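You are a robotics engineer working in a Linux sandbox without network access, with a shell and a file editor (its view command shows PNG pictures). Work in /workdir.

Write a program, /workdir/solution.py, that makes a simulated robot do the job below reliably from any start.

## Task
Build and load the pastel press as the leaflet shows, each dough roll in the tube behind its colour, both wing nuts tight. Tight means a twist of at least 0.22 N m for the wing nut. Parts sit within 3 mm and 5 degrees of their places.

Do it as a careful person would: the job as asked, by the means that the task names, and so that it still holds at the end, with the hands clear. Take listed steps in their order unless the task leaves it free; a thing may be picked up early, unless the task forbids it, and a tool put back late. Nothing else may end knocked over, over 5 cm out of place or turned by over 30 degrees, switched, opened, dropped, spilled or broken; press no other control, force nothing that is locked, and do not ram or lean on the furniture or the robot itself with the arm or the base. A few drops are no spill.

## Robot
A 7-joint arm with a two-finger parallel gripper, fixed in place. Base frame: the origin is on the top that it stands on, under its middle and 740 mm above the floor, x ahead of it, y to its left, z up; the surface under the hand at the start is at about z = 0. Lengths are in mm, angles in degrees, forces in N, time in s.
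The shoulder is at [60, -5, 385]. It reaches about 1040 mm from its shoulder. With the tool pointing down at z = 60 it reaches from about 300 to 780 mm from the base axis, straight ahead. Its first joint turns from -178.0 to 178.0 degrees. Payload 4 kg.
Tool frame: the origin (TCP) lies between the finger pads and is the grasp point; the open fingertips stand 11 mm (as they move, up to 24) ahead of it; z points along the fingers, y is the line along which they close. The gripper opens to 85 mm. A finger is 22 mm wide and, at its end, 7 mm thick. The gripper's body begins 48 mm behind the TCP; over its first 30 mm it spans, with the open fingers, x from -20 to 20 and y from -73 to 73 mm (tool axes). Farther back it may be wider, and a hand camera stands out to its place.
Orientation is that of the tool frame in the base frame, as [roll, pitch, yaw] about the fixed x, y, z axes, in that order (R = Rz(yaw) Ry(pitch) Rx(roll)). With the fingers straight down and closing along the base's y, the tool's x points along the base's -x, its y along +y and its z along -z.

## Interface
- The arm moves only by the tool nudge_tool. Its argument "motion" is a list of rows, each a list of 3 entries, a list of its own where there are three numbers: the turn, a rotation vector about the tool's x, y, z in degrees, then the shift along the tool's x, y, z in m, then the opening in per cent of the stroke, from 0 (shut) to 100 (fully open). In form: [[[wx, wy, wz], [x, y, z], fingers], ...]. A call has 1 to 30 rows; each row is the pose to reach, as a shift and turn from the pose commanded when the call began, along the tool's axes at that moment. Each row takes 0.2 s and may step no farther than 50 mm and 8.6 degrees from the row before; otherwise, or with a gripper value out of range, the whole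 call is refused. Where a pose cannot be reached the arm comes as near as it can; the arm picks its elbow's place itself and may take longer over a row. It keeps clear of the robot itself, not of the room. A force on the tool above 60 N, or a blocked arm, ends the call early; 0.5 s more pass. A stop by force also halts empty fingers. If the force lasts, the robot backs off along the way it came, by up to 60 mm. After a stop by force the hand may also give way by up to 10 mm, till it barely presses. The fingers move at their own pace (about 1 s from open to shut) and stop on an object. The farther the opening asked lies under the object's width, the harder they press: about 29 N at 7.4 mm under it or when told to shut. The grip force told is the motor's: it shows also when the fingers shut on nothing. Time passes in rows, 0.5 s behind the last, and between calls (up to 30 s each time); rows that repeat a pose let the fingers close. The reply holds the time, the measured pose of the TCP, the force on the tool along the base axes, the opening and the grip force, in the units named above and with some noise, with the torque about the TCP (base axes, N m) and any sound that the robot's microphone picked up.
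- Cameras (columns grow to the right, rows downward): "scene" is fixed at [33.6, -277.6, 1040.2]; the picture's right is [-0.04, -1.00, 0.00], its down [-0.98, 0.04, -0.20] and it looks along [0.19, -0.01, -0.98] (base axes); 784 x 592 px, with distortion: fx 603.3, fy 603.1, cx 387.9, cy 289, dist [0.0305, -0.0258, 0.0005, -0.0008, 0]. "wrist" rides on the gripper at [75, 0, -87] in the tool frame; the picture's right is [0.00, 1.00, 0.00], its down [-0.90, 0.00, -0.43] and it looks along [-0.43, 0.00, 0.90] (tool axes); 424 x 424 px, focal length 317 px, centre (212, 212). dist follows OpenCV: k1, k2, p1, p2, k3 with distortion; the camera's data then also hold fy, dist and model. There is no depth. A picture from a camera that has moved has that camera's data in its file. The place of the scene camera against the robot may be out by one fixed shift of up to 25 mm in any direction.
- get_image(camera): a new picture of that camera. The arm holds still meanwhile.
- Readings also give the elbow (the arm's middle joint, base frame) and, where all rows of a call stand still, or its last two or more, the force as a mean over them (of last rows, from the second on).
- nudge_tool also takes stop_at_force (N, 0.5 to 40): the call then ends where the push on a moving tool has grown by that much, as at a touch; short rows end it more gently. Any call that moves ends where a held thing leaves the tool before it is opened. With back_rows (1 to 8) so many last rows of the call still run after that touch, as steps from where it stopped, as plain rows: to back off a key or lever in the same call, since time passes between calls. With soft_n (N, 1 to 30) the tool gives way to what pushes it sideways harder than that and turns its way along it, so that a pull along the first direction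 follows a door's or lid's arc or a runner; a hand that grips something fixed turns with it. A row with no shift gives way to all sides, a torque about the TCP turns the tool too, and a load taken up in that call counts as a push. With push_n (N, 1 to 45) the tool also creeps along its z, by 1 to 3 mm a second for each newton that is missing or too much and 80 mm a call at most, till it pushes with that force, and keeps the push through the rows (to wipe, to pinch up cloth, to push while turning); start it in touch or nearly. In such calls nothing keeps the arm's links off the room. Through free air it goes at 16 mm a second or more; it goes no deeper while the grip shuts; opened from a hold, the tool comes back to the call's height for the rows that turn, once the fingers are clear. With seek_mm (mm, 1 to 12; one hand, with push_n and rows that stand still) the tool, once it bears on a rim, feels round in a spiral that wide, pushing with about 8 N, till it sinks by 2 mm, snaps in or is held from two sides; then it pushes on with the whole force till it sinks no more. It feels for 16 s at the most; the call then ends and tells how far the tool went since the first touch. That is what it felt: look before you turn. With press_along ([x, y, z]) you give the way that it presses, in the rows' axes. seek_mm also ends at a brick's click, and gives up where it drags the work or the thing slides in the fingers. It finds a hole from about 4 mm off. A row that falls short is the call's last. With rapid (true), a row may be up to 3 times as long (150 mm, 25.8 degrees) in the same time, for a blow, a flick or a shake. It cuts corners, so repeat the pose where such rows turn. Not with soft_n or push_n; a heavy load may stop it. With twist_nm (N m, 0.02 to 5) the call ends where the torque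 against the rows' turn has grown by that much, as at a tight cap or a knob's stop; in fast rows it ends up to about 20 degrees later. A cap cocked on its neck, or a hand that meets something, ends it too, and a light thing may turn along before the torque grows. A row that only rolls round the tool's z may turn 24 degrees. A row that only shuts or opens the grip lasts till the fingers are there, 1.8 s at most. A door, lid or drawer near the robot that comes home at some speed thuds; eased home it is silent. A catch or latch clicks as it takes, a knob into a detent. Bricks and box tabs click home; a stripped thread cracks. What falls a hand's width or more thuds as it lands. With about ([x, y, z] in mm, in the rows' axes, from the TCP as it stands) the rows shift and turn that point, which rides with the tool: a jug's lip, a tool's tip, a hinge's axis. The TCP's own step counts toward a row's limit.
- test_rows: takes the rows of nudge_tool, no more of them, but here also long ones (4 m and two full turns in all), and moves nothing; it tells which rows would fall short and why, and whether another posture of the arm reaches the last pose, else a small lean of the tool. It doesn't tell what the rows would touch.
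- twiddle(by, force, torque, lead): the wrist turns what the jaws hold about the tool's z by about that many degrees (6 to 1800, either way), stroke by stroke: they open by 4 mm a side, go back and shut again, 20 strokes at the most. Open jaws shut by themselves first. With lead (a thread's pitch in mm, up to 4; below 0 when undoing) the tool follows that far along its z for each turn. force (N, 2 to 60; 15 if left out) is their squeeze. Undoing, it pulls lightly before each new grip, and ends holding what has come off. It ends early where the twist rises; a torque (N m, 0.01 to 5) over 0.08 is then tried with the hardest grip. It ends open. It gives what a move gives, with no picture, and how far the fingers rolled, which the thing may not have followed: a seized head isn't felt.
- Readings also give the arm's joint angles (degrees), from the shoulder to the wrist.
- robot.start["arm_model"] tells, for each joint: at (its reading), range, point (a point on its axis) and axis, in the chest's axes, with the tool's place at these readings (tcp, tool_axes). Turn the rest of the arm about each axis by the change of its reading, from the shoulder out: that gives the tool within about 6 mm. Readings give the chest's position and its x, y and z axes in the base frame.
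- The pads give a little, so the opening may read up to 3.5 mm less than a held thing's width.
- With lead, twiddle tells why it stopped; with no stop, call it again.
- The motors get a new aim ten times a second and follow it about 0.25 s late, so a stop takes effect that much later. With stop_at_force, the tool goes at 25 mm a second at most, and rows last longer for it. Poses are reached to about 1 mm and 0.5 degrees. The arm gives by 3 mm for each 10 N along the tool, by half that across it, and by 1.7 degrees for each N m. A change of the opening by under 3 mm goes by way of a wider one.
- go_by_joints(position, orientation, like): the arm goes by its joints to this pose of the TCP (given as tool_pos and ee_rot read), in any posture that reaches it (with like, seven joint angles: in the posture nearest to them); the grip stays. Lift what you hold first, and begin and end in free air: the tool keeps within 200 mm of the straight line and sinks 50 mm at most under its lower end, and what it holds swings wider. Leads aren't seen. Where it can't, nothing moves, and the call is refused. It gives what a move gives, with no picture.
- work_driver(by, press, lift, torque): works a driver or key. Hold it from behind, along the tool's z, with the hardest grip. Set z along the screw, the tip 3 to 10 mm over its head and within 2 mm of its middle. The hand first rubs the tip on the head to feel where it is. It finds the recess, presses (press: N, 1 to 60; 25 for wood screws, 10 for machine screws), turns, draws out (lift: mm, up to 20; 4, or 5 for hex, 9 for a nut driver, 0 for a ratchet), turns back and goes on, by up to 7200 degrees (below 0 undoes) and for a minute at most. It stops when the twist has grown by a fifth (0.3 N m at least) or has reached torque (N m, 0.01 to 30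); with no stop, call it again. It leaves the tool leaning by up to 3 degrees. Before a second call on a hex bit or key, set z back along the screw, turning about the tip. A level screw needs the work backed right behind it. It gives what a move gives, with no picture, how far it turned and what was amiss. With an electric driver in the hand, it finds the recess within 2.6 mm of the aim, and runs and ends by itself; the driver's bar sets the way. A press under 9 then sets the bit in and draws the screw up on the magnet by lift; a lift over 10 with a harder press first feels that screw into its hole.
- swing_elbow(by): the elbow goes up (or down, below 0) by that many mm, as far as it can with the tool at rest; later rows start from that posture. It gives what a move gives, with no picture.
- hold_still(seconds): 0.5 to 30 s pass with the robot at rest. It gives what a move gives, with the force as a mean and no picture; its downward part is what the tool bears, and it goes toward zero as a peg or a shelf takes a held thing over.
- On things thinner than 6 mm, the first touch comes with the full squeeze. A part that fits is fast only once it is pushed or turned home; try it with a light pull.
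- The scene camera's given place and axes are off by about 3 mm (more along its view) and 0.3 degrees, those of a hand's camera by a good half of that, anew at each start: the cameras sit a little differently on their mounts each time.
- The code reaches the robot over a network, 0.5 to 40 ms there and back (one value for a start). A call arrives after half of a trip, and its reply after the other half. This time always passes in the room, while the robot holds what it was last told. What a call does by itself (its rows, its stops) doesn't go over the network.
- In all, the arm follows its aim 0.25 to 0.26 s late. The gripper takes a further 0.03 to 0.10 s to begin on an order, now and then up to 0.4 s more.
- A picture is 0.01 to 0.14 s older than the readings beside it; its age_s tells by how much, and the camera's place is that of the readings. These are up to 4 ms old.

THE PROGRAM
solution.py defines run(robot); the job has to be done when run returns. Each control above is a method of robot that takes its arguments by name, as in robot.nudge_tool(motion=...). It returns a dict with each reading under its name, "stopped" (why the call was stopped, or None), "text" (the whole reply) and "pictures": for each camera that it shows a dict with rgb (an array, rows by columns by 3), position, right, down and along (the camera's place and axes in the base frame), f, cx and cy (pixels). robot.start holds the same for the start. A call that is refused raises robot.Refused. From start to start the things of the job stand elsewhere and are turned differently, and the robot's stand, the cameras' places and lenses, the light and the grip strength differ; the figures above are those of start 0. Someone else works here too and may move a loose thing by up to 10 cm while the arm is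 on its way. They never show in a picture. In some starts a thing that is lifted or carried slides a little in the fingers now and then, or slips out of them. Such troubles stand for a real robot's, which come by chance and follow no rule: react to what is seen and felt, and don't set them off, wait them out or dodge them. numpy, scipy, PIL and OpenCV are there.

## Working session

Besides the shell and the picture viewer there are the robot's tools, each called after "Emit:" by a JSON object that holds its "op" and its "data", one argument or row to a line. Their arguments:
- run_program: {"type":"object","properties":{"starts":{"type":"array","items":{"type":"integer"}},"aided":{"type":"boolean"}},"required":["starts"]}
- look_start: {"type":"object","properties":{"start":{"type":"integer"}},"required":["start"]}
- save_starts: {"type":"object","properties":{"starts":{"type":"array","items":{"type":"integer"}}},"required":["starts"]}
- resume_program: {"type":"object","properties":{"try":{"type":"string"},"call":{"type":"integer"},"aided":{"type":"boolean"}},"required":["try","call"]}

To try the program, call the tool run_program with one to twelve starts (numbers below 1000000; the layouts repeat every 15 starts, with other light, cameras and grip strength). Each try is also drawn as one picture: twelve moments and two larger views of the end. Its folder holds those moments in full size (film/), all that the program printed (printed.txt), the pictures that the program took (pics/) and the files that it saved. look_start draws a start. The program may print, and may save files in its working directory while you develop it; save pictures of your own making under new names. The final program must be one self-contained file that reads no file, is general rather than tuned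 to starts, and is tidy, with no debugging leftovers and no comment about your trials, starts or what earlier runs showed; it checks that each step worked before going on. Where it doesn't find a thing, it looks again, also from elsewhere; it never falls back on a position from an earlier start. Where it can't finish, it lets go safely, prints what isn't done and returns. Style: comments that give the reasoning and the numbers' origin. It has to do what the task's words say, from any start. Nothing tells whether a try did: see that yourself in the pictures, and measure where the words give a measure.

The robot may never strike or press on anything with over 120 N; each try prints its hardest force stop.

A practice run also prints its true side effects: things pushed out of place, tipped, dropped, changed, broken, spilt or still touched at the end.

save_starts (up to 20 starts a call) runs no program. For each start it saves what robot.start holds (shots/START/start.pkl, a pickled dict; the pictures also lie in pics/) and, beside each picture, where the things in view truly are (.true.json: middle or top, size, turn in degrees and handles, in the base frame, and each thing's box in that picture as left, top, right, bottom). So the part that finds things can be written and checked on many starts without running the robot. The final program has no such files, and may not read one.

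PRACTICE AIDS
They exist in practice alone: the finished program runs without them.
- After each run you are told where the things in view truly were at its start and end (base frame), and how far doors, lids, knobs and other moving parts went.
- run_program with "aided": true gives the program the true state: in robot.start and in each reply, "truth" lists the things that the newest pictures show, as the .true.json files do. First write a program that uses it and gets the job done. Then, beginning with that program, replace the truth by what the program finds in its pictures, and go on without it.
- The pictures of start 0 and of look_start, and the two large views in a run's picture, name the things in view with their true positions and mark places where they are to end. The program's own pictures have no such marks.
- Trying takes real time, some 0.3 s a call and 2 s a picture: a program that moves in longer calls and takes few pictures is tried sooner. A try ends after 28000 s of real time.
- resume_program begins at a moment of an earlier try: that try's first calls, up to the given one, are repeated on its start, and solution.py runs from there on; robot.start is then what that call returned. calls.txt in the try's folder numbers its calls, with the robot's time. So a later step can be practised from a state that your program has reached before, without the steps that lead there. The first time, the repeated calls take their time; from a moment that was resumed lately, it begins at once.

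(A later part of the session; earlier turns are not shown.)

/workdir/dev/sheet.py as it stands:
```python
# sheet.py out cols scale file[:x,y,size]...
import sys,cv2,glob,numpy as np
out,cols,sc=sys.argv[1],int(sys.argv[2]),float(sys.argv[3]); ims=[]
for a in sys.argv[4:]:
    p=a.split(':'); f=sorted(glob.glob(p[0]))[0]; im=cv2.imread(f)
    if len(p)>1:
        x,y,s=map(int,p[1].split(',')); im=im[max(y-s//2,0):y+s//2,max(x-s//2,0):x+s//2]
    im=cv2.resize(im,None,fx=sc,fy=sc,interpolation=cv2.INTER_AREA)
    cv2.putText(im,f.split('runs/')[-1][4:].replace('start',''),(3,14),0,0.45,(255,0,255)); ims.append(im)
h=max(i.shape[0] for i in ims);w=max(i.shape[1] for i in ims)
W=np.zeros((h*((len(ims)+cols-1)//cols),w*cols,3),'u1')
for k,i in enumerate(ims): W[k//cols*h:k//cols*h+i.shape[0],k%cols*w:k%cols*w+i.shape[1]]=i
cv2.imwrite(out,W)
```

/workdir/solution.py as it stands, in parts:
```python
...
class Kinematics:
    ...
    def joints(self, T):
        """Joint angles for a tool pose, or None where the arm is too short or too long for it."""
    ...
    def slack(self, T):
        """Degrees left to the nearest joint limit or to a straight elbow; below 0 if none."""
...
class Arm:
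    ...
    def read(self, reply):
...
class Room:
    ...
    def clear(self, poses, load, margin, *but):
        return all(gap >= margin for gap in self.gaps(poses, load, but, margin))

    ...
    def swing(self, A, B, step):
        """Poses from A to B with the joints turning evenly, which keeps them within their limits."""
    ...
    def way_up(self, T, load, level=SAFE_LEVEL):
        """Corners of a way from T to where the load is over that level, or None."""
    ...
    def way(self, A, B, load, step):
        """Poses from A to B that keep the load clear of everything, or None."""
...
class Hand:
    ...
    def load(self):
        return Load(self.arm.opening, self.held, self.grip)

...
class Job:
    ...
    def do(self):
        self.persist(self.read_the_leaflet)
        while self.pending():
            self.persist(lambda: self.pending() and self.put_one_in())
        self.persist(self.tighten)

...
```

```bash
cd /workdir && sed -n '/-- wing nut/,$p' runs/015_start5/notes.txt | grep -v "found\|press \|missing" | cut -c1-175 | sed 's/  */ /g' | head -120
```

```text
521 t1097 -- wing nut 31.03 True [[ 0. 0. -1. ]
 [-0. 0. 26.81]]
524 t1105 hover wing nut 0.64 [ 0.46 -0.21 -0.37 0. 0. -1.33] T?
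528 t1112 closed 22.30 [ 0.16 -0.03 -0.05] [ 0.09 -0.52 -0.47 0.3 -0.3 -0.16]
529 t1112 gripped 0.65 0.65 c0.61 [-0.42 0.02 0. 0.06 0.02 -0. ] T?
530 t1115 lifted 22.30 [-0.06 0.16 -0.19] [-0.01 0.03 0.01]
530 t1115 straighten [ -7.3 47.5 -14.5 118.5 36.9 18.6 77. ]
535 t1127 in hand 0.57 0.57 c0.22 [-0. -0.26 -0.01 -0.07 0.02 0.13] T?
541 t1138 on stud -0.65 [-1. -0.1 0.2] [-96.2 45.8 -71.4 138.8 66.9 45.5 109.7]
542 t1142 threading -60.41 -1.23 [0.28 1.86 2.57] [ 0.11 0. -0.03] [-77.7 27.8 -37.4 139.2 40. 22.4 11.7] None
543 t1147 threading 69.92 -1.74 [0.22 1.94 3.4 ] [ 0.07 0.02 -0.01] [-49. 22.4 -0.4 140.5 -7.1 16.7 -69.1] None
544 t1151 threading 199.92 -2.64 [-0.46 1.65 4.55] [0.07 0.02 0.01] [ -19. 25.7 38.9 141.6 -47. 25. -155.4] None
546 t1153 pulled [-0.8 1.3 -1. ] stopped in row 3: the force on the tool 
549 t1158 straighten [-69.3 25.2 -26.4 139.5 27.8 19.3 -35.4]
550 t1160 TROUBLE the wing nut slipped out of the fingers
550 t1160 straighten [-78.3 19.3 -37. 136.6 20.9 28.8 -29.6]
556 t1170 check wing nut 0.22 [ 0.09 -1.22 1.99 -1.41 -1.19 2.35] T?
560 t1176 check wing nut 0.16 [ 0.84 1.02 0.46 0.14 -0.15 -0.09] T?
589 t1225 travel short None [ 102.8 37.7 -36.7 98.1 19.3 81.8 -175.4]
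589 t1225 straighten [ 102.8 37.7 -36.7 98.1 19.3 81.8 -175.4]
591 t1226 travel short None [ 102.8 37.7 -36.7 98.1 19.2 81.8 -175.3]
591 t1226 straighten [ 102.8 37.7 -36.7 98.1 19.2 81.8 -175.3]
593 t1226 travel short None [ 102.8 37.7 -36.7 98.1 19.2 81.8 -175.3]
593 t1226 TROUBLE the arm can't get there
597 t1234 check wing nut 0.77 [ 0.24 0.1 -1.45 -0.02 -0.18 -2.07] T?
601 t1247 straighten [ 56.5 61.1 -89.7 105.2 36.3 78.9 84.4]
602 t1247 TROUBLE there is no free way
602 t1247 straighten [ 56.5 61.1 -89.7 105.2 36.3 78.9 84.4]
605 t1250 straighten [ 42.7 55.9 -88.7 112.9 34.5 64.7 67.1]
609 t1258 straighten [-45.9 37.6 -35.9 92.5 23.3 32.8 3.3]
614 t1267 straighten [-22. 16.1 -49.3 129. -19.6 43.8 108.4]
623 t1281 straighten [-48.2 27.7 47.1 135.9 -66.3 60.8 111.2]
628 t1294 -- wing nut 19.91 True [[ 0. 0. -1. ]
 [-0. 0. 26.81]]
631 t1306 hover wing nut 0.65 [ 0.63 -0.44 -0.87 0. 0. -0.87] T?
635 t1313 closed 22.00 [-0.19 0.12 -0.07] [-1.07 -0.18 -0.29 0.3 0.1 0.13]
636 t1313 gripped 0.61 0.61 c0.66 [-0.45 -0.21 0. -0.03 -0. 0.02] T?
637 t1316 lifted 22.00 [ 0.16 -0.05 -0.08] [-0.03 -0.02 -0.03]
640 t1324 in hand 0.62 0.62 c0.24 [ 0. -0.03 0.04 -0.07 -0.02 -0.02] T?
646 t1335 on stud -1.64 [-0.4 -0.3 1.1] [-77.5 69.6 -84.5 110. 73. 76. 122.6]
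647 t1340 threading -59.78 -2.26 [-6.54 -1.01 4.19] [0.04 0.13 0.05] [-71.6 50.8 -60.3 109.7 54.8 53.2 6.2] None
648 t1344 threading 69.94 -3.33 [-3. -0.06 3.33] [0.05 0.05 0.04] [-50.5 36.3 -23.3 110.5 20.1 36. -92.6] None
649 t1348 threading 200.21 -3.43 [-3.42 -0.89 3.35] [0.01 0.07 0.01] [ -15.1 35.5 27.5 112.1 -29. 38. -176.7] None
651 t1352 pulled [-0.3 -0.5 0.4] stopped in row 7: the force on the tool 
654 t1357 straighten [-61.3 40.8 -40.2 110.4 37. 40.9 -37.6]
655 t1359 TROUBLE the wing nut slipped out of the fingers
655 t1359 straighten [-63.7 35.7 -43.9 107.5 31.1 47.2 -33. ]
661 t1368 check wing nut 0.54 [-1.13 0.3 -1.44 -1.53 0.01 1.11] T?
687 t1417 stroke 179.60 47.10 47.10 [ 0.62 -1.08 0.15] -0.03 [ 25.6 -51.3] [ 0.1 0.4 -0.5] None
692 t1428 stroke 180.00 47.20 47.20 [ 0.9 -0.41 0.67] -0.01 [ 24. -53.2] [ 0.6 0.4 -0.6] None
697 t1438 stroke 179.80 47.50 47.30 [ 0.21 -0.92 -0.94] -0.04 [ 22.4 -54. ] [ 0. -0.2 -0.4] None
702 t1450 stroke 180.10 47.30 47.30 [ 0.7 -0.68 0.08] -0.02 [ 24.2 -53.2] [ 0.3 0.3 -0.7] None
707 t1460 stroke 180.10 47.60 47.60 [ 3.53 0.5 -0.1 ] 0.03 [ 23.3 -53.6] [ 0.6 0.4 -0.8] None
712 t1471 stroke 180.50 47.70 47.70 [ 3.44 0.05 -0.05] 0.05 [ 20.6 -56.9] [ 1.2 0.6 -0.5] None
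717 t1481 stroke 180.60 47.50 47.50 [-2.57 -3.15 0.14] -0.01 [ 22.5 -55.6] [-1.4 -0.7 -0.9] None
722 t1491 stroke 180.50 47.50 47.50 [3.91 1.83 0.05] 0.02 [ 20.7 -57. ] [ 0.8 0. -0.6] None
727 t1501 stroke 180.50 47.80 47.80 [3.36 1.26 0.49] 0.00 [ 20. -58.7] [ 1.3 0.7 -0.3] None
732 t1512 stroke 179.89 47.30 47.30 [ 0.66 -1.01 0. ] -0.01 [ 17.1 -61. ] [-0.1 -0.1 -0.5] None
737 t1521 stroke 79.56 47.60 47.60 [-0.47 -0.41 0.17] -0.04 [-5.9 1.4] [ 0. 0. -0.3] None
748 t1541 stroke 180.10 47.30 47.30 [ 1.35 -0.74 0.09] 0.00 [ 17.7 -78.7] [-0.2 -0.3 -0.7] None
753 t1552 stroke 180.10 47.30 47.30 [ 0.25 -0.44 -0.91] 0.00 [ 4.7 -90.6] [-0.1 0.3 -0.8] None
758 t1563 stroke 180.00 47.30 47.30 [ 0.23 -0.46 -0.08] -0.01 [ 2. -94.9] [-0.1 -0.1 -0.8] None
763 t1574 stroke 180.11 47.30 47.30 [ 1.32 2.05 -0.12] -0.03 [ 1.6 -94. ] [ 1.1 0.7 -0.7] None
768 t1584 stroke 180.10 47.80 47.80 [1.2 1.43 0.2 ] -0.06 [ 1.9 -94.6] [ 0.4 0.1 -0.8] None
773 t1595 stroke 180.30 47.50 47.50 [0.47 0.96 0.18] -0.06 [ -2.1 -98.1] [ 0.5 1.2 -0.5] None
778 t1605 stroke 180.01 47.20 47.50 [-1.32 -0.8 0.35] -0.01 [ 0.5 -95.8] [-0.5 0.3 -0.9] None
783 t1615 stroke 180.10 47.70 47.70 [3.19 0.26 0.03] 0.05 [ -1.5 -99.3] [ 0.9 0.5 -0.8] None
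788 t1625 stroke 180.20 47.70 47.70 [-1.38 0.85 -0.1 ] -0.02 [ 2.4 -93.9] [-0.1 0.2 -0.8] None
793 t1635 stroke 180.30 47.90 47.90 [2.9 1.8 0.18] 0.03 [ 2. -95.] [ 0.9 0.5 -1. ] None
798 t1644 stroke 79.17 47.50 47.50 [-0.06 -0.89 0.12] -0.02 [-42.3 -36.2] [-0.1 -0.1 -0.3] None
802 t1649 straighten [-64.9 37.8 -45.9 108.3 35.2 47.3 -35.7]
811 t1669 stroke 84.44 47.50 47.50 [-2.7 -0.17 -0.4 ] 0.06 [ 21.2 -41.7] [-0.3 0. -0.4] None
816 t1682 stroke 60.67 47.90 47.90 [-1.5 0.8 0.2] -0.19 [-8.1 30.9] [-0.1 0.2 -0.2] stopped in row 21: the torque grew by th
819 t1687 tighten 145.11 124.89 T?
827 t1700 stroke 12.60 47.70 47.70 [-0.1 0.7 0.5] -0.16 [ 4.4 -4.6] [-0.1 0. 0. ] stopped in row 5: the torque grew by the
830 t1704 tighten 12.60 257.59 T?
838 t1716 stroke 1.60 47.60 47.60 [1.1 0.1 0.5] -0.42 [-6.8 32.3] [ 0.4 -0.1 0. ] stopped in row 2: the torque grew by the
841 t1720 tighten 1.60 123.30 T?
849 t1731 stroke 1.90 47.40 47.40 [ 0.6 -0.5 1.4] -0.18 [ 6.7 -4.8] [ 0. -0.1 0. ] stopped in row 2: the torque grew by the
852 t1735 tighten 1.90 255.69 T?
853 t1737 END real 3158 cpu 228
```

```bash
cd /workdir && grep -E "^(815|816|817|826|827|828|837|838|839|848|849|850) " runs/015_start5/log.txt | sed 's/  */ /g; s/joint angles.*//' | cut -c1-520; grep -il "sound\|crack\|thud" runs/015_*/log.txt; grep -ih -o "[^|]*\(sound\|crack\|thud\)[^|]*" runs/015_*/log.txt | sort | uniq -c
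```

```text
815 nudge_tool {'rows': 2, 'last': [[0.0, 0.0, 0.0], [0.0, 0.0, 0.0], 32.9]} => t: 1675.8 | tool_pos: [236.2, -175.1, 156.8] | ee_rot: [178.3, -1.4, 52.4] | contact_force: [-1.0, -0.1, 1.3] | mean force: [-0.55, 0.12, 0.3] | wrist_torque: [0.02, 0.03, 0.03] | grip_width: 47.9 | finger_force: 32.4 | 
816 nudge_tool {'twist_nm': 0.33, 'rows': 30, 'last': [[0.0, 0.0, 83.6], [0.0, 0.0, 0.0], 32.9]} => t: 1682.5 | tool_pos: [236.1, -174.9, 156.6] | ee_rot: [-179.6, -2.3, -8.3] | contact_force: [-1.5, 0.8, 0.2] | wrist_torque: [0.03, -0.01, -0.19] | grip_width: 47.9 | finger_force: 32.0 | 
817 nudge_tool {'rows': 2, 'last': [[0.0, 0.0, 0.0], [0.0, 0.0, 0.0], 68.2]} => t: 1683.6 | tool_pos: [236.1, -174.8, 156.5] | ee_rot: [-179.6, -2.3, -7.7] | contact_force: [0.0, -0.3, -0.4] | mean force: [-0.13, 0.25, 0.08] | wrist_torque: [-0.02, -0.03, -0.01] | grip_width: 58.3 | finger_force: 0.1 | 
826 nudge_tool {'rows': 2, 'last': [[0.0, 0.0, 0.0], [0.0, 0.0, 0.0], 32.9]} => t: 1697.2 | tool_pos: [412.9, -228.4, 162.8] | ee_rot: [-178.6, -1.4, -32.7] | contact_force: [-1.2, -2.0, 0.3] | mean force: [-1.09, -1.04, 0.63] | wrist_torque: [-0.09, -0.02, 0.04] | grip_width: 47.7 | finger_force: 31.6 | 
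827 nudge_tool {'twist_nm': 0.33, 'rows': 30, 'last': [[0.0, 0.0, 84.0], [0.0, 0.0, 0.0], 32.9]} => t: 1699.7 | tool_pos: [412.8, -228.4, 162.8] | ee_rot: [-178.4, -1.1, -45.3] | contact_force: [-0.1, 0.7, 0.5] | wrist_torque: [0.02, -0.05, -0.16] | grip_width: 47.7 | finger_force: 31.4 | 
828 nudge_tool {'rows': 2, 'last': [[0.0, 0.0, 0.0], [0.0, 0.0, 0.0], 68.2]} => t: 1700.8 | tool_pos: [412.8, -228.4, 162.7] | ee_rot: [-178.3, -1.1, -44.7] | contact_force: [-0.5, 0.1, -0.2] | mean force: [-0.22, -0.05, 0.11] | wrist_torque: [0.01, -0.01, 0.01] | grip_width: 58.6 | finger_force: 0.0 | 
837 nudge_tool {'rows': 2, 'last': [[0.0, 0.0, 0.0], [0.0, 0.0, 0.0], 32.9]} => t: 1714.7 | tool_pos: [236.6, -174.9, 156.6] | ee_rot: [-179.4, -2.2, -8.3] | contact_force: [-0.1, -1.5, 0.0] | mean force: [-0.5, -0.72, 0.69] | wrist_torque: [-0.03, 0.06, 0.06] | grip_width: 47.6 | finger_force: 32.1 | 
838 nudge_tool {'twist_nm': 0.33, 'rows': 30, 'last': [[0.0, 0.0, 84.0], [0.0, 0.0, 0.0], 32.9]} => t: 1715.6 | tool_pos: [237.0, -175.0, 156.6] | ee_rot: [-179.4, -2.3, -9.9] | contact_force: [1.1, 0.1, 0.5] | wrist_torque: [-0.01, 0.0, -0.42] | grip_width: 47.6 | finger_force: 32.4 | 
839 nudge_tool {'rows': 2, 'last': [[0.0, 0.0, 0.0], [0.0, 0.0, 0.0], 68.2]} => t: 1716.7 | tool_pos: [236.9, -174.8, 156.5] | ee_rot: [-179.4, -2.2, -9.1] | contact_force: [-0.1, 0.0, 0.5] | mean force: [0.01, 0.1, -0.1] | wrist_torque: [0.02, 0.0, -0.01] | grip_width: 58.4 | finger_force: 0.1 | 
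848 nudge_tool {'rows': 2, 'last': [[0.0, 0.0, 0.0], [0.0, 0.0, 0.0], 32.9]} => t: 1730.5 | tool_pos: [412.8, -228.4, 163.1] | ee_rot: [-178.4, -1.3, -45.6] | contact_force: [-1.9, -1.1, 1.1] | mean force: [-1.15, -0.91, 0.73] | wrist_torque: [0.04, -0.01, -0.07] | grip_width: 47.4 | finger_force: 31.6 | 
849 nudge_tool {'twist_nm': 0.33, 'rows': 30, 'last': [[0.0, 0.0, 84.0], [0.0, 0.0, 0.0], 32.9]} => t: 1731.4 | tool_pos: [412.8, -228.5, 163.1] | ee_rot: [-178.4, -1.1, -47.5] | contact_force: [0.6, -0.5, 1.4] | wrist_torque: [-0.03, 0.02, -0.18] | grip_width: 47.4 | finger_force: 32.0 | 
850 nudge_tool {'rows': 2, 'last': [[0.0, 0.0, 0.0], [0.0, 0.0, 0.0], 68.2]} => t: 1732.5 | tool_pos: [412.8, -228.5, 163.0] | ee_rot: [-178.4, -1.1, -46.9] | contact_force: [-0.3, 0.9, 0.6] | mean force: [-0.13, -0.09, 0.17] | wrist_torque: [0.0, 0.04, -0.02] | grip_width: 58.3 | finger_force: 0.0 | 
runs/015_start2/log.txt
      1  heard: thud 
```

```bash
cd /workdir && cat > dev/n.sh <<'E'
#!/bin/bash
# n.sh run from to : compact notes
awk -v a=$2 -v b=$3 '$1+0>=a && $1+0<=b' runs/$1/notes.txt | grep -v "^ \[" | sed 's/ t[0-9]* / /; s/  */ /g; s/\[ /[/g; s/ \]/]/g; s/-0\. /0 /g; s/-0\.\]/0]/g' | cut -c1-${4:-150}
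E
chmod +x dev/n.sh; dev/n.sh 015_start1 1 330 | grep -v "found\| press \|straighten\|lifted\|closed\|holder\|chips\|mount" | head -70;  dev/n.sh 015_start1 1 330 | grep "found slab"
```

```text
21 missing [] [('slab', 'T[-116.2 -445.9 5.6] t4')]
21 -- slab inf True None
21 TROUBLE the slab can't be gripped where it is
40 gone slab
53 missing ['slab'] []
58 check slab 0.00 [1.74 -0.3 -5.11 -1.1 1.58 0.04] T[-179.1 38. -15.4] t4
91 missing ['slab'] []
95 check slab 0.00 [0.75 1.03 -3.05 3.86 -0.2 0.03] T[-178.9 36.8 -17.6] t4
130 missing [] [('slab', 'T[-58.1 -507.8 6.] t4')]
130 -- slab 71.55 False [[0. -0.1 -0.99]
134 hover slab 0.08 [3.87 -1.25 0. 0 0 -0.19] T[-56.2 -511.4 6.] t4
136 confirm slab 0.07 T[-51.8 -510.9 6.] t4
136 TROUBLE the slab isn't where it was
145 check slab 0.00 [2.15 -1.1 -3.93 -3.65 0.27 -0.04] T[-179.2 38.4 -16.7] t4
176 travel short None [102.7 37.5 -36.9 98.1 19. 82.3 -175.2]
178 travel short None [102.8 37.5 -36.8 98.1 18.9 82.2 -175.2]
180 travel short None [102.8 37.5 -36.8 98.1 18.9 82.2 -175.2]
180 TROUBLE the arm can't get there
184 check slab 0.00 [-0.87 0.91 -2.75 3.97 0.01 -0.01] T[-177.5 35.7 -17.6] t4
184 TROUBLE there is no free way
189 check slab 0.00 [-0.59 1.55 -1.59 4. 1.13 -1.09] T[-178.7 35.5 -18.8] t4
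207 missing [] [('slab', 'T[-410.8 -69.1 6.2] t4')]
207 -- slab 27.08 True [[-0.14 0. -0.99]
210 hover slab 0.00 [-2.23 1.63 0.21 0.02 0. 3.23] T[-411.3 -66.3 6.] t4
212 confirm slab 0.00 T[-408.9 -67. 6.] t4
212 TROUBLE the slab isn't where it was
219 check slab 0.00 [0.44 0.55 -1.25 2.38 -0.19 -0.02] T[-178.4 36.4 -19.2] t4
237 missing [] []
237 -- slab 77.44 False [[0.41 0. -0.91]
240 hover slab 0.53 [0.34 -0.08 -1.21 -0.75 -0.15 -0.04] T[1.5 1.1 0.9] t4
245 gripped 0.82 0.82 c0.49 [-0.23 0.2 -0.23 0.01 0.08 0.07] T[1.1 0.4 0.4] t4
250 in hand 0.82 0.82 c0.61 [-0.27 -0.09 0.1 -0.02 0.1 0.12] T[0.8 -0.1 0.7] t0
252 set down [-0.63 -0.79 0.78 -0.1 -0.13 -0.03] [-1.3 1. -1.2]
254 -- slab 27.45 True [[-0.14 0. -0.99]
257 hover slab 0.75 [0.49 -0.56 -0.08 0 -0.01 0.13] T[1.3 -0.1 0.1] t0
262 gripped 0.88 0.88 c0.75 [1.06 0.08 -0.38 0.01 0.08 -0.11] T[0.4 0.2 0.2] t0
267 in hand 0.85 0.85 c0.78 [-0.12 0.16 0.85 0.02 0.94 -0.1] T[0.5 1.4 1.5] t0
270 down -0.19 False [0. 0.2 -1.] [0.93 0.34]
274 check slab 0.63 [0.65 -0.42 0.03 0 0 0] T[0.6 0.5 -0.2] t0
274 -- block 56.59 True [[0.14 0. -0.99]
279 hover block 0.32 [-0.39 -0.24 0.17 0.01 -0.05 -0.16] T[0.1 0.3 -0.5] t0
283 confirm block 0.68 T[0.5 0.4 -0.5] t0
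285 confirm block 0.62 T[0.5 0.3 -0.2] t0
291 gripped 0.85 0.85 c0.06 [0.3 0.03 -0.31 0.07 0.01 0.28] T[0.3 0.7 -0.5] t0
293 TROUBLE the block doesn't lie right in the fingers
296 TROUBLE there is no free way
316 missing [] []
316 -- block 60.29 False [[-0.14 0. -0.99]
320 hover block 0.64 [-0.16 0.65 0.68 0.02 -0.02 -0.01] T[0.8 0.4 -0.6] t0
325 gripped 0.92 0.92 c0.29 [-0.66 0.01 -0.22 -0.02 -0.02 -0.11] T[0.9 0.1 -0.6] t0
328 in hand 0.89 0.89 c0.53 [0.04 0.12 0 0.07 0.12 0.03] T[0.1 0.5 -0.4] t0
330 set down [1.33 -0.12 -0.68 0.02 -0.12 0.14] [-0.2 0.9 1.3]
12 found slab 0.47 [338.04 386.53 0.03] yaw -45.03 tilt [0. 0]
130 found slab 0.32 [280.1 449.81 0.] yaw -45.00 tilt [0. 0.]
207 found slab 0.50 [632.82 11.06 -0.24] yaw -44.15 tilt [-0.01 -0.01]
237 found slab 0.49 [221.09 -58.57 6.36] yaw 41.74 tilt [-3.13 -2.58]
```

```bash
cd /workdir && ls runs/015_start1/*survey* && python3 dev/sheet.py /tmp/a.png 1 0.55 runs/015_start1/s0021_survey.jpg
```

```text
runs/015_start1/s0021_survey.jpg
runs/015_start1/s0053_survey.jpg
runs/015_start1/s0091_survey.jpg
runs/015_start1/s0130_survey.jpg
runs/015_start1/s0207_survey.jpg
runs/015_start1/s0237_survey.jpg
runs/015_start1/s0316_survey.jpg
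runs/015_start1/s0522_survey.jpg
runs/015_start1/s0644_survey.jpg
runs/015_start1/s0686_survey.jpg
runs/015_start1/s0706_survey.jpg
runs/015_start1/s0741_survey.jpg
runs/015_start1/s0761_survey.jpg
runs/015_start1/s0781_survey.jpg
runs/015_start1/s0802_survey.jpg
runs/015_start1/s0825_survey.jpg
```

View /tmp/a.png

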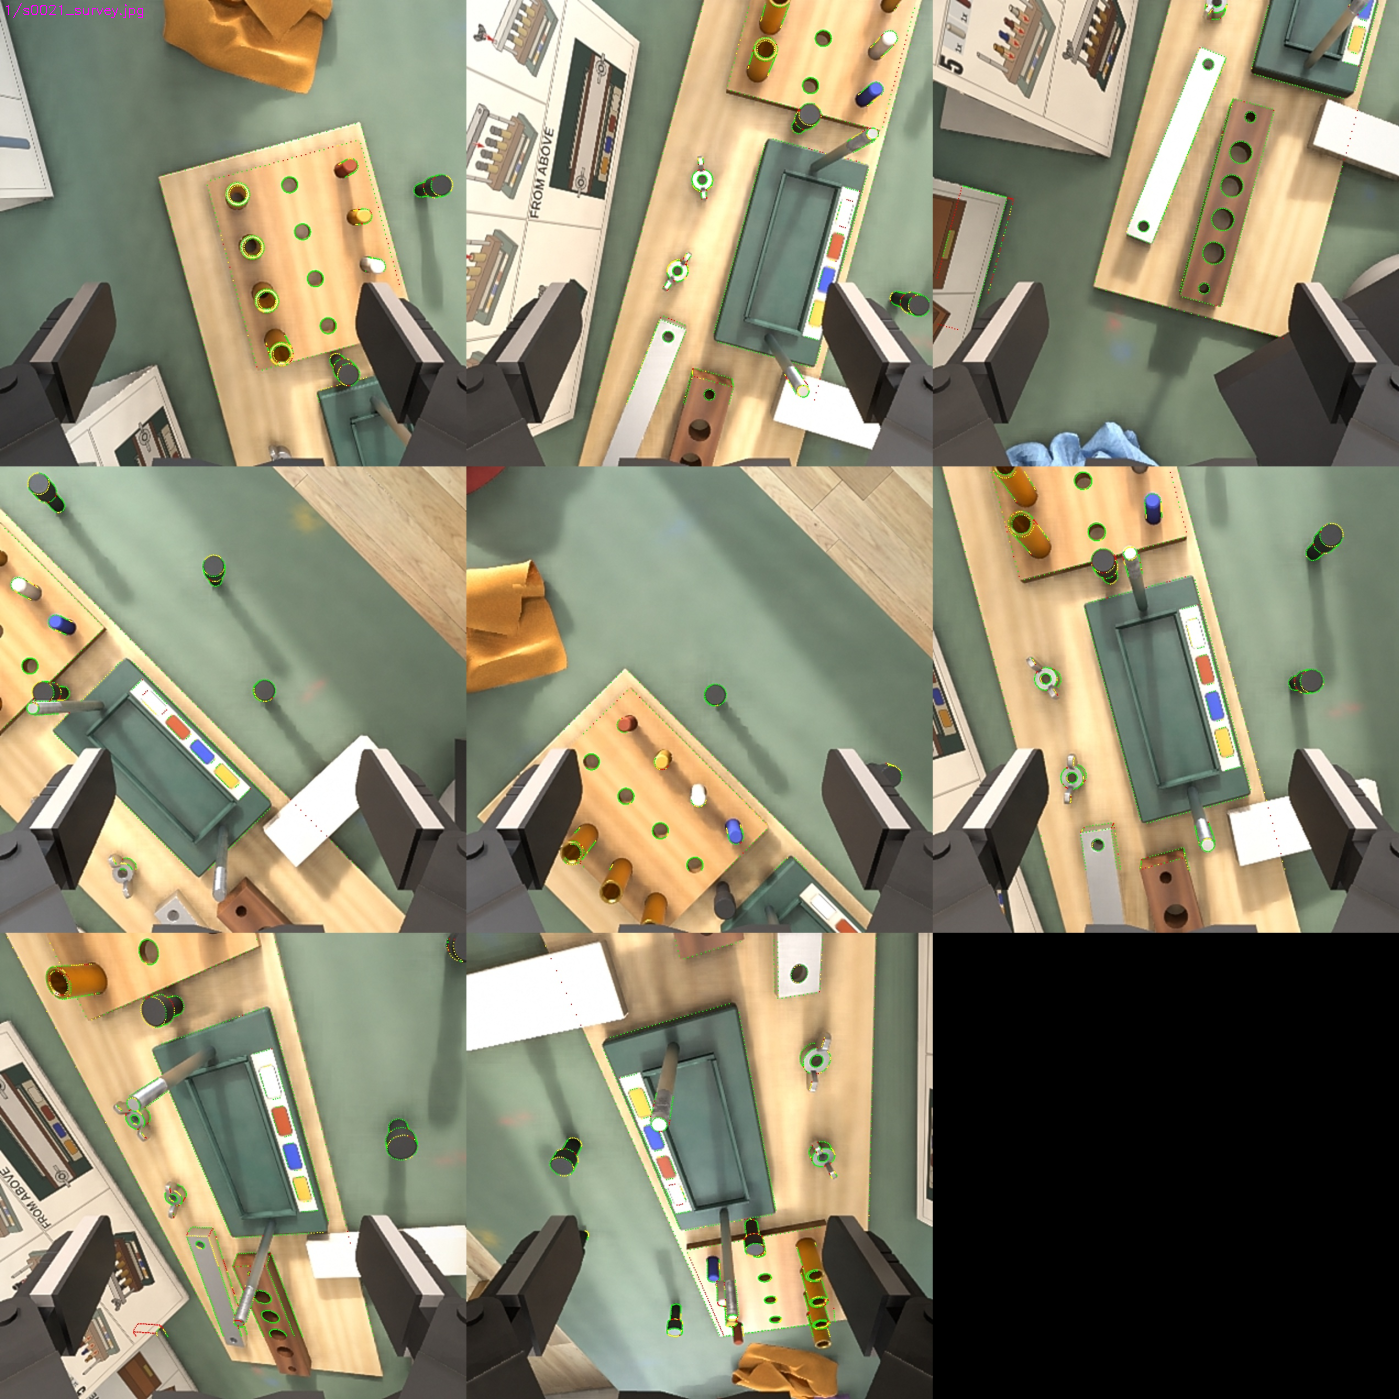

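```bash
cd /workdir && cat > dev/replay.py <<'E'
# replay.py run : runs the try's own program on its logged replies; reports each 'no free way'
import sys,pickle,glob,numpy as np
np.set_printoptions(precision=1,suppress=True,linewidth=200)
d=glob.glob('/workdir/runs/'+sys.argv[1])[0]; last=int(sys.argv[2])
src=open(d+'/solution.py').read().split('# ---- development only')[0]
G={'__name__':'sol'}; exec(compile(src,'sol','exec'),G)
G.update(note=lambda *a:None,show=lambda *a:None,truly=lambda t:'',wrong=lambda t:False,desc=lambda T:'')
f=open(d+'/log.pkl','rb')
class R:
    class Refused(Exception): pass
    def __init__(s): s.start=pickle.load(f)[3]; s.n=0; s.next=None
    def __getattr__(s,name):
        def g(**kw):
            s.n+=1
            if s.n>last: raise SystemExit
            s.next=s.next or pickle.load(f)
            if s.next[0]>s.n: raise R.Refused('x')
            n,nm,k,r=s.next; s.next=None; assert nm==name,(n,nm,name); return r
        return g
r=R(); way=G['Room'].way
def w(self,A,B,load,step):
    res=way(self,A,B,load,step)
    if res is None:
        k=self.kinematics; print(r.n,'A',A[:3,3],k.joints(A),'slack %.0f'%k.slack(A),'B',B[:3,3],k.joints(B))
        for level in G['SAFE_LEVEL']+np.array([0,60,120]):
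            up,down=self.way_up(A,load,level),self.way_up(B,load,level); hit=[]
            if up and down:
                P=self.swing(up[-1],down[-1],25); keep=self.fixed; things=self.things; self.things=[]
                for i,s in enumerate(keep):
                    self.fixed=[s]
                    if not self.clear(P,load,8): hit.append((i,[j for j,p in enumerate(P) if not self.clear([p],load,8)][::3],len(P)))
                self.fixed=keep; self.things=things
            print('  ',level,bool(up),bool(down),hit,flush=True)
    return res
G['Room'].way=w
G['Job'](r).do()
E
grep -H "no free way" runs/015_*/notes.txt | awk -F'[: ]' '{printf "%s:%s ",substr($1,10,8),$2}'; echo; (timeout 550 python3 dev/replay.py 015_start1 297 > /tmp/a.txt 2>&1 &); timeout 550 python3 dev/replay.py 015_start8 380 > /tmp/b.txt 2>&1; sleep 5; cat /tmp/a.txt /tmp/b.txt | cut -c1-220
```

```text
start1/n:184 start1/n:296 start10/:471 start10/:605 start10/:606 start10/:607 start10/:608 start3/n:423 start3/n:507 start5/n:602 start6/n:533 start6/n:534 start7/n:346 start7/n:421 start8/n:276 
the tube doesn't lie right in the fingers
Traceback (most recent call last):
  File "/workdir/dev/replay.py", line 36, in <module>
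    G['Job'](r).do()
    ~~~~~~~~~~~~~~^^
  File "sol", line 2427, in do
  File "sol", line 2415, in persist
  File "sol", line 2402, in recover
  File "sol", line 2392, in free_the_hand
  File "sol", line 2074, in put_aside
  File "sol", line 2054, in set_down
  File "sol", line 1319, in travel
  File "sol", line 1345, in straighten
  File "sol", line 1340, in rise
  File "sol", line 1340, in <genexpr>
  File "sol", line 797, in line
  File "sol", line 791, in follow
  File "sol", line 751, in call
  File "sol", line 745, in nudge
  File "/workdir/dev/replay.py", line 18, in g
    n,nm,k,r=s.next; s.next=None; assert nm==name,(n,nm,name); return r
                                         ^^^^^^^^
AssertionError: (158, 'get_image', 'nudge_tool')
```

```bash
cd /workdir && wc -l src/*.py && cat dev/build.sh && cat src/10_geometry.py src/20_models.py
```

```text
   166 src/10_geometry.py
   182 src/20_models.py
   268 src/30_vision.py
    82 src/40_kinematics.py
   115 src/50_arm.py
   194 src/55_room.py
   246 src/60_finding.py
    33 src/62_clutter.py
   141 src/65_hand.py
   292 src/70_looking.py
   268 src/75_gripping.py
   169 src/80_handling.py
   141 src/85_nuts.py
   158 src/90_job.py
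  2455 total
#!/bin/bash
# build.sh [extra dev files]: solution.py from src; without extras it is the final file, free of the dev lines
cd /workdir
if [ $# -gt 0 ]; then cat src/[0-9]*.py "$@" > solution.py; else cat src/[0-9]*.py | grep -v '  #dev$' > solution.py; fi
python3 - <<'P'
import re
s=open('/workdir/solution.py').read()
open('/workdir/solution.py','w').write(re.sub(r'\n{4,}','\n\n\n',s).rstrip('\n')+'\n')
P
python3 -m py_compile solution.py
import math
from functools import lru_cache
from itertools import islice, product

import cv2
import numpy as np
from scipy import ndimage, optimize
from scipy.spatial.transform import Rotation

# ---------------------------------------------------------------------------
# Geometry. Lengths are in mm, angles in degrees; a pose is a 4 x 4 matrix.
# ---------------------------------------------------------------------------

X, Y, Z = np.eye(3)


def unit(v):
    return v / np.maximum(np.linalg.norm(v, axis=-1, keepdims=True), 1e-9)


def pose(place=(0, 0, 0), axes=None):
    T = np.eye(4)
    T[:3, 3] = place
    if axes is not None:
        T[:3, :3] = axes
    return T


def shift(x, y, z):
    return pose((x, y, z))


def turn(axis, degrees=1.0):
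    """The pose that turns by degrees times the length of axis."""
    return pose(axes=cv2.Rodrigues(np.radians(np.asarray(axis, float) * degrees))[0])


def turn_vector(T):
    return Rotation.from_matrix(T[:3, :3]).as_rotvec(degrees=True)


def inverse(T):
    return np.linalg.inv(T)


def apply(T, points):
    return np.asarray(points, float) @ T[:3, :3].T + T[:3, 3]


def heading(v):
    return math.degrees(math.atan2(v[1], v[0]))


def angle_between(a, b):
    return math.degrees(math.acos(max(-1, min(a @ b / math.sqrt((a @ a) * (b @ b)), 1))))


def flat_pose(x, y, z, yaw):
    return shift(x, y, z) @ turn(Z, yaw)


def difference(A, B):
    """Shift and turn from pose A to pose B, in A's axes."""
    D = inverse(A) @ B
    return D[:3, 3], turn_vector(D)


def between(A, B, share):
    move, rotation = difference(A, B)
    return A @ pose(move * share) @ turn(rotation, share)


class Solid:
    """A box, or a cylinder along its own z, given by its middle and half sizes."""

    def __init__(self, T, half, is_round):
        self.T, self.half, self.is_round = T, np.array(half, float), is_round
        self.radius = np.sqrt(self.half @ self.half)

    def moved(self, T):
        return Solid(T @ self.T, self.half, self.is_round)

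    def distance(self, points):
        """Signed distance of the points from the surface, below 0 inside."""
        p = (points - self.T[:3, 3]) @ self.T[:3, :3]
        x, y, z = (np.abs(p[..., i]) for i in range(3))
        beyond = [np.hypot(x, y) - self.half[0]] if self.is_round else [x - self.half[0], y - self.half[1]]
        beyond = np.array(beyond + [z - self.half[2]])
        return np.sqrt(np.square(np.maximum(beyond, 0)).sum(0)) + np.minimum(beyond.max(0), 0)

    def crossing(self, points, eye, grow=0.0):
        """Where the lines from the points (0) to the eye (1) leave the solid, grown by that much; 0 if they miss it."""
        p = (points - self.T[:3, 3]) @ self.T[:3, :3]
        d = (eye - points) @ self.T[:3, :3]
        d[np.abs(d) < 1e-9] = 1e-9
        half = self.half + grow
        a, b = (-half - p) / d, (half - p) / d
        enter, leave = np.minimum(a, b), np.maximum(a, b)
        if self.is_round:
            dd = (d[:, :2] ** 2).sum(1)
            mid = -(p[:, :2] * d[:, :2]).sum(1) / dd
            square = mid ** 2 - ((p[:, :2] ** 2).sum(1) - half[0] ** 2) / dd
            width = np.where(square > 0, np.sqrt(np.abs(square)), -1)
            enter[:, :2], leave[:, :2] = (mid - width)[:, None], (mid + width)[:, None]
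        leave = np.minimum(leave.min(1), 1)
        return leave * (np.maximum(enter.max(1), 0) < leave)

    def outline(self):
        """Few points that span the solid: a long one gets rings of them all along."""
        ring = circle(0, 0, 0, 1, 0.4)[0][:, :2] if self.is_round else [(1, 1), (1, -1), (-1, 1), (-1, -1)]
        levels = np.linspace(-1, 1, int(self.half[2] / 25) + 2)
        return apply(self.T, np.c_[np.tile(ring, (len(levels), 1)), levels.repeat(len(ring))] * self.half)

    def surface(self, step):
        """Points on the surface, about a step apart."""
        ticks = [np.linspace(-h, h, int(np.ceil(2 * h / step)) + 1) for h in self.half]
        if self.is_round:
            r = self.half[0]
            rings = [(r, z) for z in ticks[2]]
            rings += [(s, z) for s in np.arange(0, r - step / 2, step) for z in ticks[2][[0, -1]]]
            p = np.vstack([circle(0, 0, z, s, step)[0] for s, z in rings])
        else:
            p = np.stack(np.meshgrid(*ticks), -1).reshape(-1, 3)
            p = p[(np.abs(p) > self.half - 1e-6).any(1)]
        return apply(self.T, p)


def box(x, y, z):
    """A box from its ranges along the three axes."""
    low, high = np.sort([x, y, z]).T
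    return Solid(pose((low + high) / 2), (high - low) / 2, False)


def cylinder(radius, z, x=0, y=0):
    return Solid(shift(x, y, (z[0] + z[1]) / 2), (radius, radius, abs(z[1] - z[0]) / 2), True)


def line(a, b, step=3.0):
    """Points and tangents along a straight edge; its corners are left out."""
    a, b = np.array(a, float), np.array(b, float)
    n = max(int(np.linalg.norm(b - a) / step), 1)
    return a + np.outer((np.arange(n) + 0.5) / n, b - a), np.tile(unit(b - a), (n, 1))


def circle(x, y, z, radius, step=1.6):
    n = max(int(2 * np.pi * radius / step), 8)
    a = np.arange(n) * 2 * np.pi / n
    c, s = np.cos(a), np.sin(a)
    return np.c_[x + radius * c, y + radius * s, np.full(n, z)], np.c_[-s, c, np.zeros(n)]


def join(curves):
    return tuple(np.vstack(part) for part in zip(*curves))


def rectangle(x, y, z, corner=0.0, step=3.0):
    """The four sides of a level rectangle, less its rounded corners."""
    return join([line((x[0] + corner, v, z), (x[1] - corner, v, z), step) for v in y]
                + [line((u, y[0] + corner, z), (u, y[1] - corner, z), step) for u in x])


def box_edges(x, y, z, corner=1.0, step=3.0):
    return join([rectangle(x, y, h, corner, step) for h in z]
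                + [line((u, v, z[0]), (u, v, z[1]), step) for u in x for v in y])


# ---------------------------------------------------------------------------
# The parts, as measured in close hand-camera pictures. Each one's origin is in
# the middle of its underside, with x along its length.
# ---------------------------------------------------------------------------

BOARD_TOP = 8.0
PLATE_TOP = 18.0                      # of the press base
SLAB_TOP = PLATE_TOP + 16.0
BLOCK_TOP = SLAB_TOP + 22.0
TUBE_TOP = SLAB_TOP + 55.0
ROLL_TOP = SLAB_TOP + 38.0
RAM_TOP = ROLL_TOP + 40.0
BAR_TOP = RAM_TOP + 16.0
STUD_TOP = 140.0
STUDS = (-92.0, 92.0)
BORES = (-54.0, -18.0, 18.0, 54.0)    # of the block; the colour chips lie in front of them
CHIP_Y = -43.5
NUT_HEIGHT = 12.0                     # of its hub
PITCH = 1.5                           # the studs are M10
RACK_COLUMNS = (-78.0, -26.0, 26.0, 78.0)
RACK_ROWS = {"roll": -58.0, "ram": 0.0, "tube": 58.0}
RACK_TOP = 10.0


class Model:
    """A part's solids, the edges that it shows, and the cylinders whose outline it shows."""

    def __init__(self, name, solids, edges, outlined=(), rounded=(), is_round=False):
        self.name, self.solids, self.outlined, self.is_round = name, solids, outlined, is_round
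        # A rounded edge shows only as an outline, where just one of its faces is seen: (curve, their normals).
        self.rounded = rounded
        self.points, self.tangents = join(edges)
        self.surface = np.vstack([s.surface(max(4.0, s.half.max() / 12)) for s in solids])
        self.middle = (self.surface.min(0) + self.surface.max(0)) / 2
        self.size = np.ptp(self.surface, axis=0)
        self.radius = np.linalg.norm(self.surface - self.middle, axis=1).max()

    def contour(self, eye):
        """Edge points and tangents for an eye at that place in the part's frame."""
        curves = [(self.points, self.tangents)]
        for (points, tangents), side, top in self.rounded:
            outline = ((eye - points) * side).sum(1) * ((eye - points) @ top) < 0
            curves.append((points[outline], tangents[outline]))
        for c in self.outlined:
            middle, (r, _, h) = c.T[:3, 3], c.half
            to_eye = (eye - middle) * (1, 1, 0)
            near = r / np.linalg.norm(to_eye)
            if near < 0.9:
                e = unit(to_eye)
                for side in (-1, 1):
                    p = middle + r * (near * e + side * np.sqrt(1 - near ** 2) * np.cross(Z, e))
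                    curves.append(line(p - h * Z, p + h * Z, 2.0))
        return join(curves)


def plank(name, length, width, height, holes=()):
    ranges = (-length / 2, length / 2), (-width / 2, width / 2), (0, height)
    rims = [circle(x, 0, height, r) for x, r in holes]
    return Model(name, [box(*ranges)], [box_edges(*ranges)] + rims)


def make_base():
    # The plate's edges are rounded: its outline runs 4 mm over its foot and 2 mm under its top.
    plate = (-110, 110), (-55, 55), (4, PLATE_TOP - 2)
    studs = [cylinder(5, (PLATE_TOP, STUD_TOP - 1), x) for x in STUDS]
    threads = [cylinder(5, (104, STUD_TOP - 1), x) for x in STUDS]
    rim = box((-80, 80), (-30, 30), (PLATE_TOP - 2, PLATE_TOP + 4))
    label = PLATE_TOP + 0.3
    edges = [rectangle(*plate[:2], 4, corner=4)]
    edges += [line((x, -52, label), (x, -35, label), 2) for x in (-80.3, 80.3)]
    edges += [rectangle((x - 14.2, x + 14.2), (CHIP_Y - 8, CHIP_Y + 8), label, 4, 2) for x in BORES]
    edges += [circle(x, 0, STUD_TOP, 4.0, 0.8) for x in STUDS]
    rounded = [(line((-106, 55 * s, 16), (106, 55 * s, 16)), s * Y, Z) for s in (-1, 1)]
    rounded += [(line((110 * s, -51, 16), (110 * s, 51, 16)), s * X, Z) for s in (-1, 1)]
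    core = box((-106, 106), (-51, 51), (0, PLATE_TOP))
    return Model("base", [core, box(*plate), rim] + studs, edges, threads, rounded)


def make_rack():
    body = (-105, 105), (-85, 85), (0, RACK_TOP)
    holes = [circle(x, RACK_ROWS["ram"], RACK_TOP, 8.5, 1.0) for x in RACK_COLUMNS]
    return Model("rack", [box(*body)], [rectangle(*body[:2], RACK_TOP, 2, 5)] + holes)


def make_turned(name, steps, rims, rounded_rims=()):
    solids = [cylinder(r, z) for r, z in steps]
    rounded = [(circle(0, 0, z, r), circle(0, 0, 0, r)[0], Z) for r, z in rounded_rims]
    return Model(name, solids, [circle(0, 0, z, r) for r, z in rims], solids, rounded, is_round=True)


def make_nut():
    hub = cylinder(11, (0, NUT_HEIGHT))
    wings = [box((side * 10, side * 24), (-2.5, 2.5), (4, 24)) for side in (-1, 1)]
    edges = [circle(0, 0, NUT_HEIGHT, 11, 1.2), circle(0, 0, 0, 11), circle(0, 0, NUT_HEIGHT, 5, 1.0)]
    edges += [line((side * 14, y, 21), (side * 22, y, 21), 1.2) for side in (-1, 1) for y in (-2.5, 2.5)]
    return Model("wing nut", [hub] + wings, edges, [hub])


BOARD = Model("board", [box((-380, 380), (-115, 115), (0, BOARD_TOP))],
              [rectangle((-380, 380), (-115, 115), BOARD_TOP, 2, 8)])
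RACK = make_rack()
BASE = make_base()
SLAB = plank("slab", 150, 50, 16)
BLOCK = plank("block", 212, 44, 22, [(x, 11.5) for x in BORES] + [(x, 5.5) for x in STUDS])
BAR = plank("bar", 212, 30, 16, [(x, 5.6) for x in STUDS])
TUBE = make_turned("tube", [(11, (0, 55))], [(11, 0), (10.9, 54.8), (8.1, 54.8), (8.1, 0)])
ROLL = make_turned("roll", [(7.5, (0, 38))], [(7.3, 0)], [(7.3, 38)])
RAM = make_turned("ram", [(7.5, (0, 26)), (11, (26, 40))], [(7.3, 0), (11, 26), (10.8, 40)])
NUT = make_nut()


class Group:
    """Things that move as one, in the frame of the first. It can be fitted like a model."""

    def __init__(self, things):
        self.members = [(t.model, inverse(things[0].T) @ t.T) for t in things]
        self.solids = [s.moved(T) for model, T in self.members for s in model.solids]
        self.middle = things[0].model.middle

    def contour(self, eye):
        curves = [(T, model.contour(apply(inverse(T), eye))) for model, T in self.members]
        return join([(apply(T, points), tangents @ T[:3, :3].T) for T, (points, tangents) in curves])


class Thing:
    """A part of the job and where it is believed to be."""

    def __init__(self, model, T, colour=None):
        self.model, self.T, self.colour = model, T, colour

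    def __str__(self):
        return f"{self.colour} {self.model.name}" if self.colour else self.model.name

    @property
    def middle(self):
        return apply(self.T, self.model.middle)

    def solids(self):
        return [s.moved(self.T) for s in self.model.solids]


# ---------------------------------------------------------------------------
# The hand, in the tool frame, from the data sheet and side views of it.
# ---------------------------------------------------------------------------

STROKE = 85.0
PAD_HALF = 11.0
# The hand camera's place and axes (right, down, along): it looks in by 25.5 degrees.
MOUNT = shift(75, 0, -87.4) @ turn(Y, -25.5) @ turn(Z, 90)


def fingertip(opening):
    """How far the tips stand ahead of the TCP: they swing on links 57 mm long."""
    return np.sqrt(57.2 ** 2 - (opening / 2 - 5.2) ** 2) - 32.6


def finger_solids(opening):
    tip, y = fingertip(opening), opening / 2
    pads = [box((-PAD_HALF, PAD_HALF), (s * y, s * (y + 7)), (tip - 38, tip)) for s in (-1, 1)]
    backs = [box((-8, 8), (s * (y + 7), s * (y + 13.5)), (tip - 38, tip - 6)) for s in (-1, 1)]
    return pads + backs


def body_solids(opening):
    tip, y = fingertip(opening), opening / 2
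    links = []
    for s in (-1, 1):
        links += [box((-17.5, 17.5), (s * y, s * (y + 15)), (tip - 52, tip - 38)),
                  box((-14, 14), (s * y, s * (y + 32)), (tip - 62, tip - 41)),
                  box((-14, 14), (0, s * max(y + 32, 56)), (tip - 82, tip - 62)),
                  box((-14, 14), (0, s * max(y + 32, 67)), (-92, tip - 82))]
    camera = Solid(MOUNT @ shift(0, 0, -13), (13, 13, 12), False)
    return links + [box((-20, 20), (-42, 42), (-101, -48)), cylinder(39, (-300, -101)),
                    box((-54, -30), (-19, 19), (-119, -82)), camera, box((37, 70), (-6, 6), (-126, -104)),
                    box((33, 78), (-46, 46), (-165, -139)), cylinder(55, (-360, -230))]


def hand_in_view(tool, opening):
    """The parts of the hand that its camera can see: the fingers, their links and the palm."""
    return [s.moved(tool) for s in finger_solids(opening) + body_solids(opening)[:9]]
```

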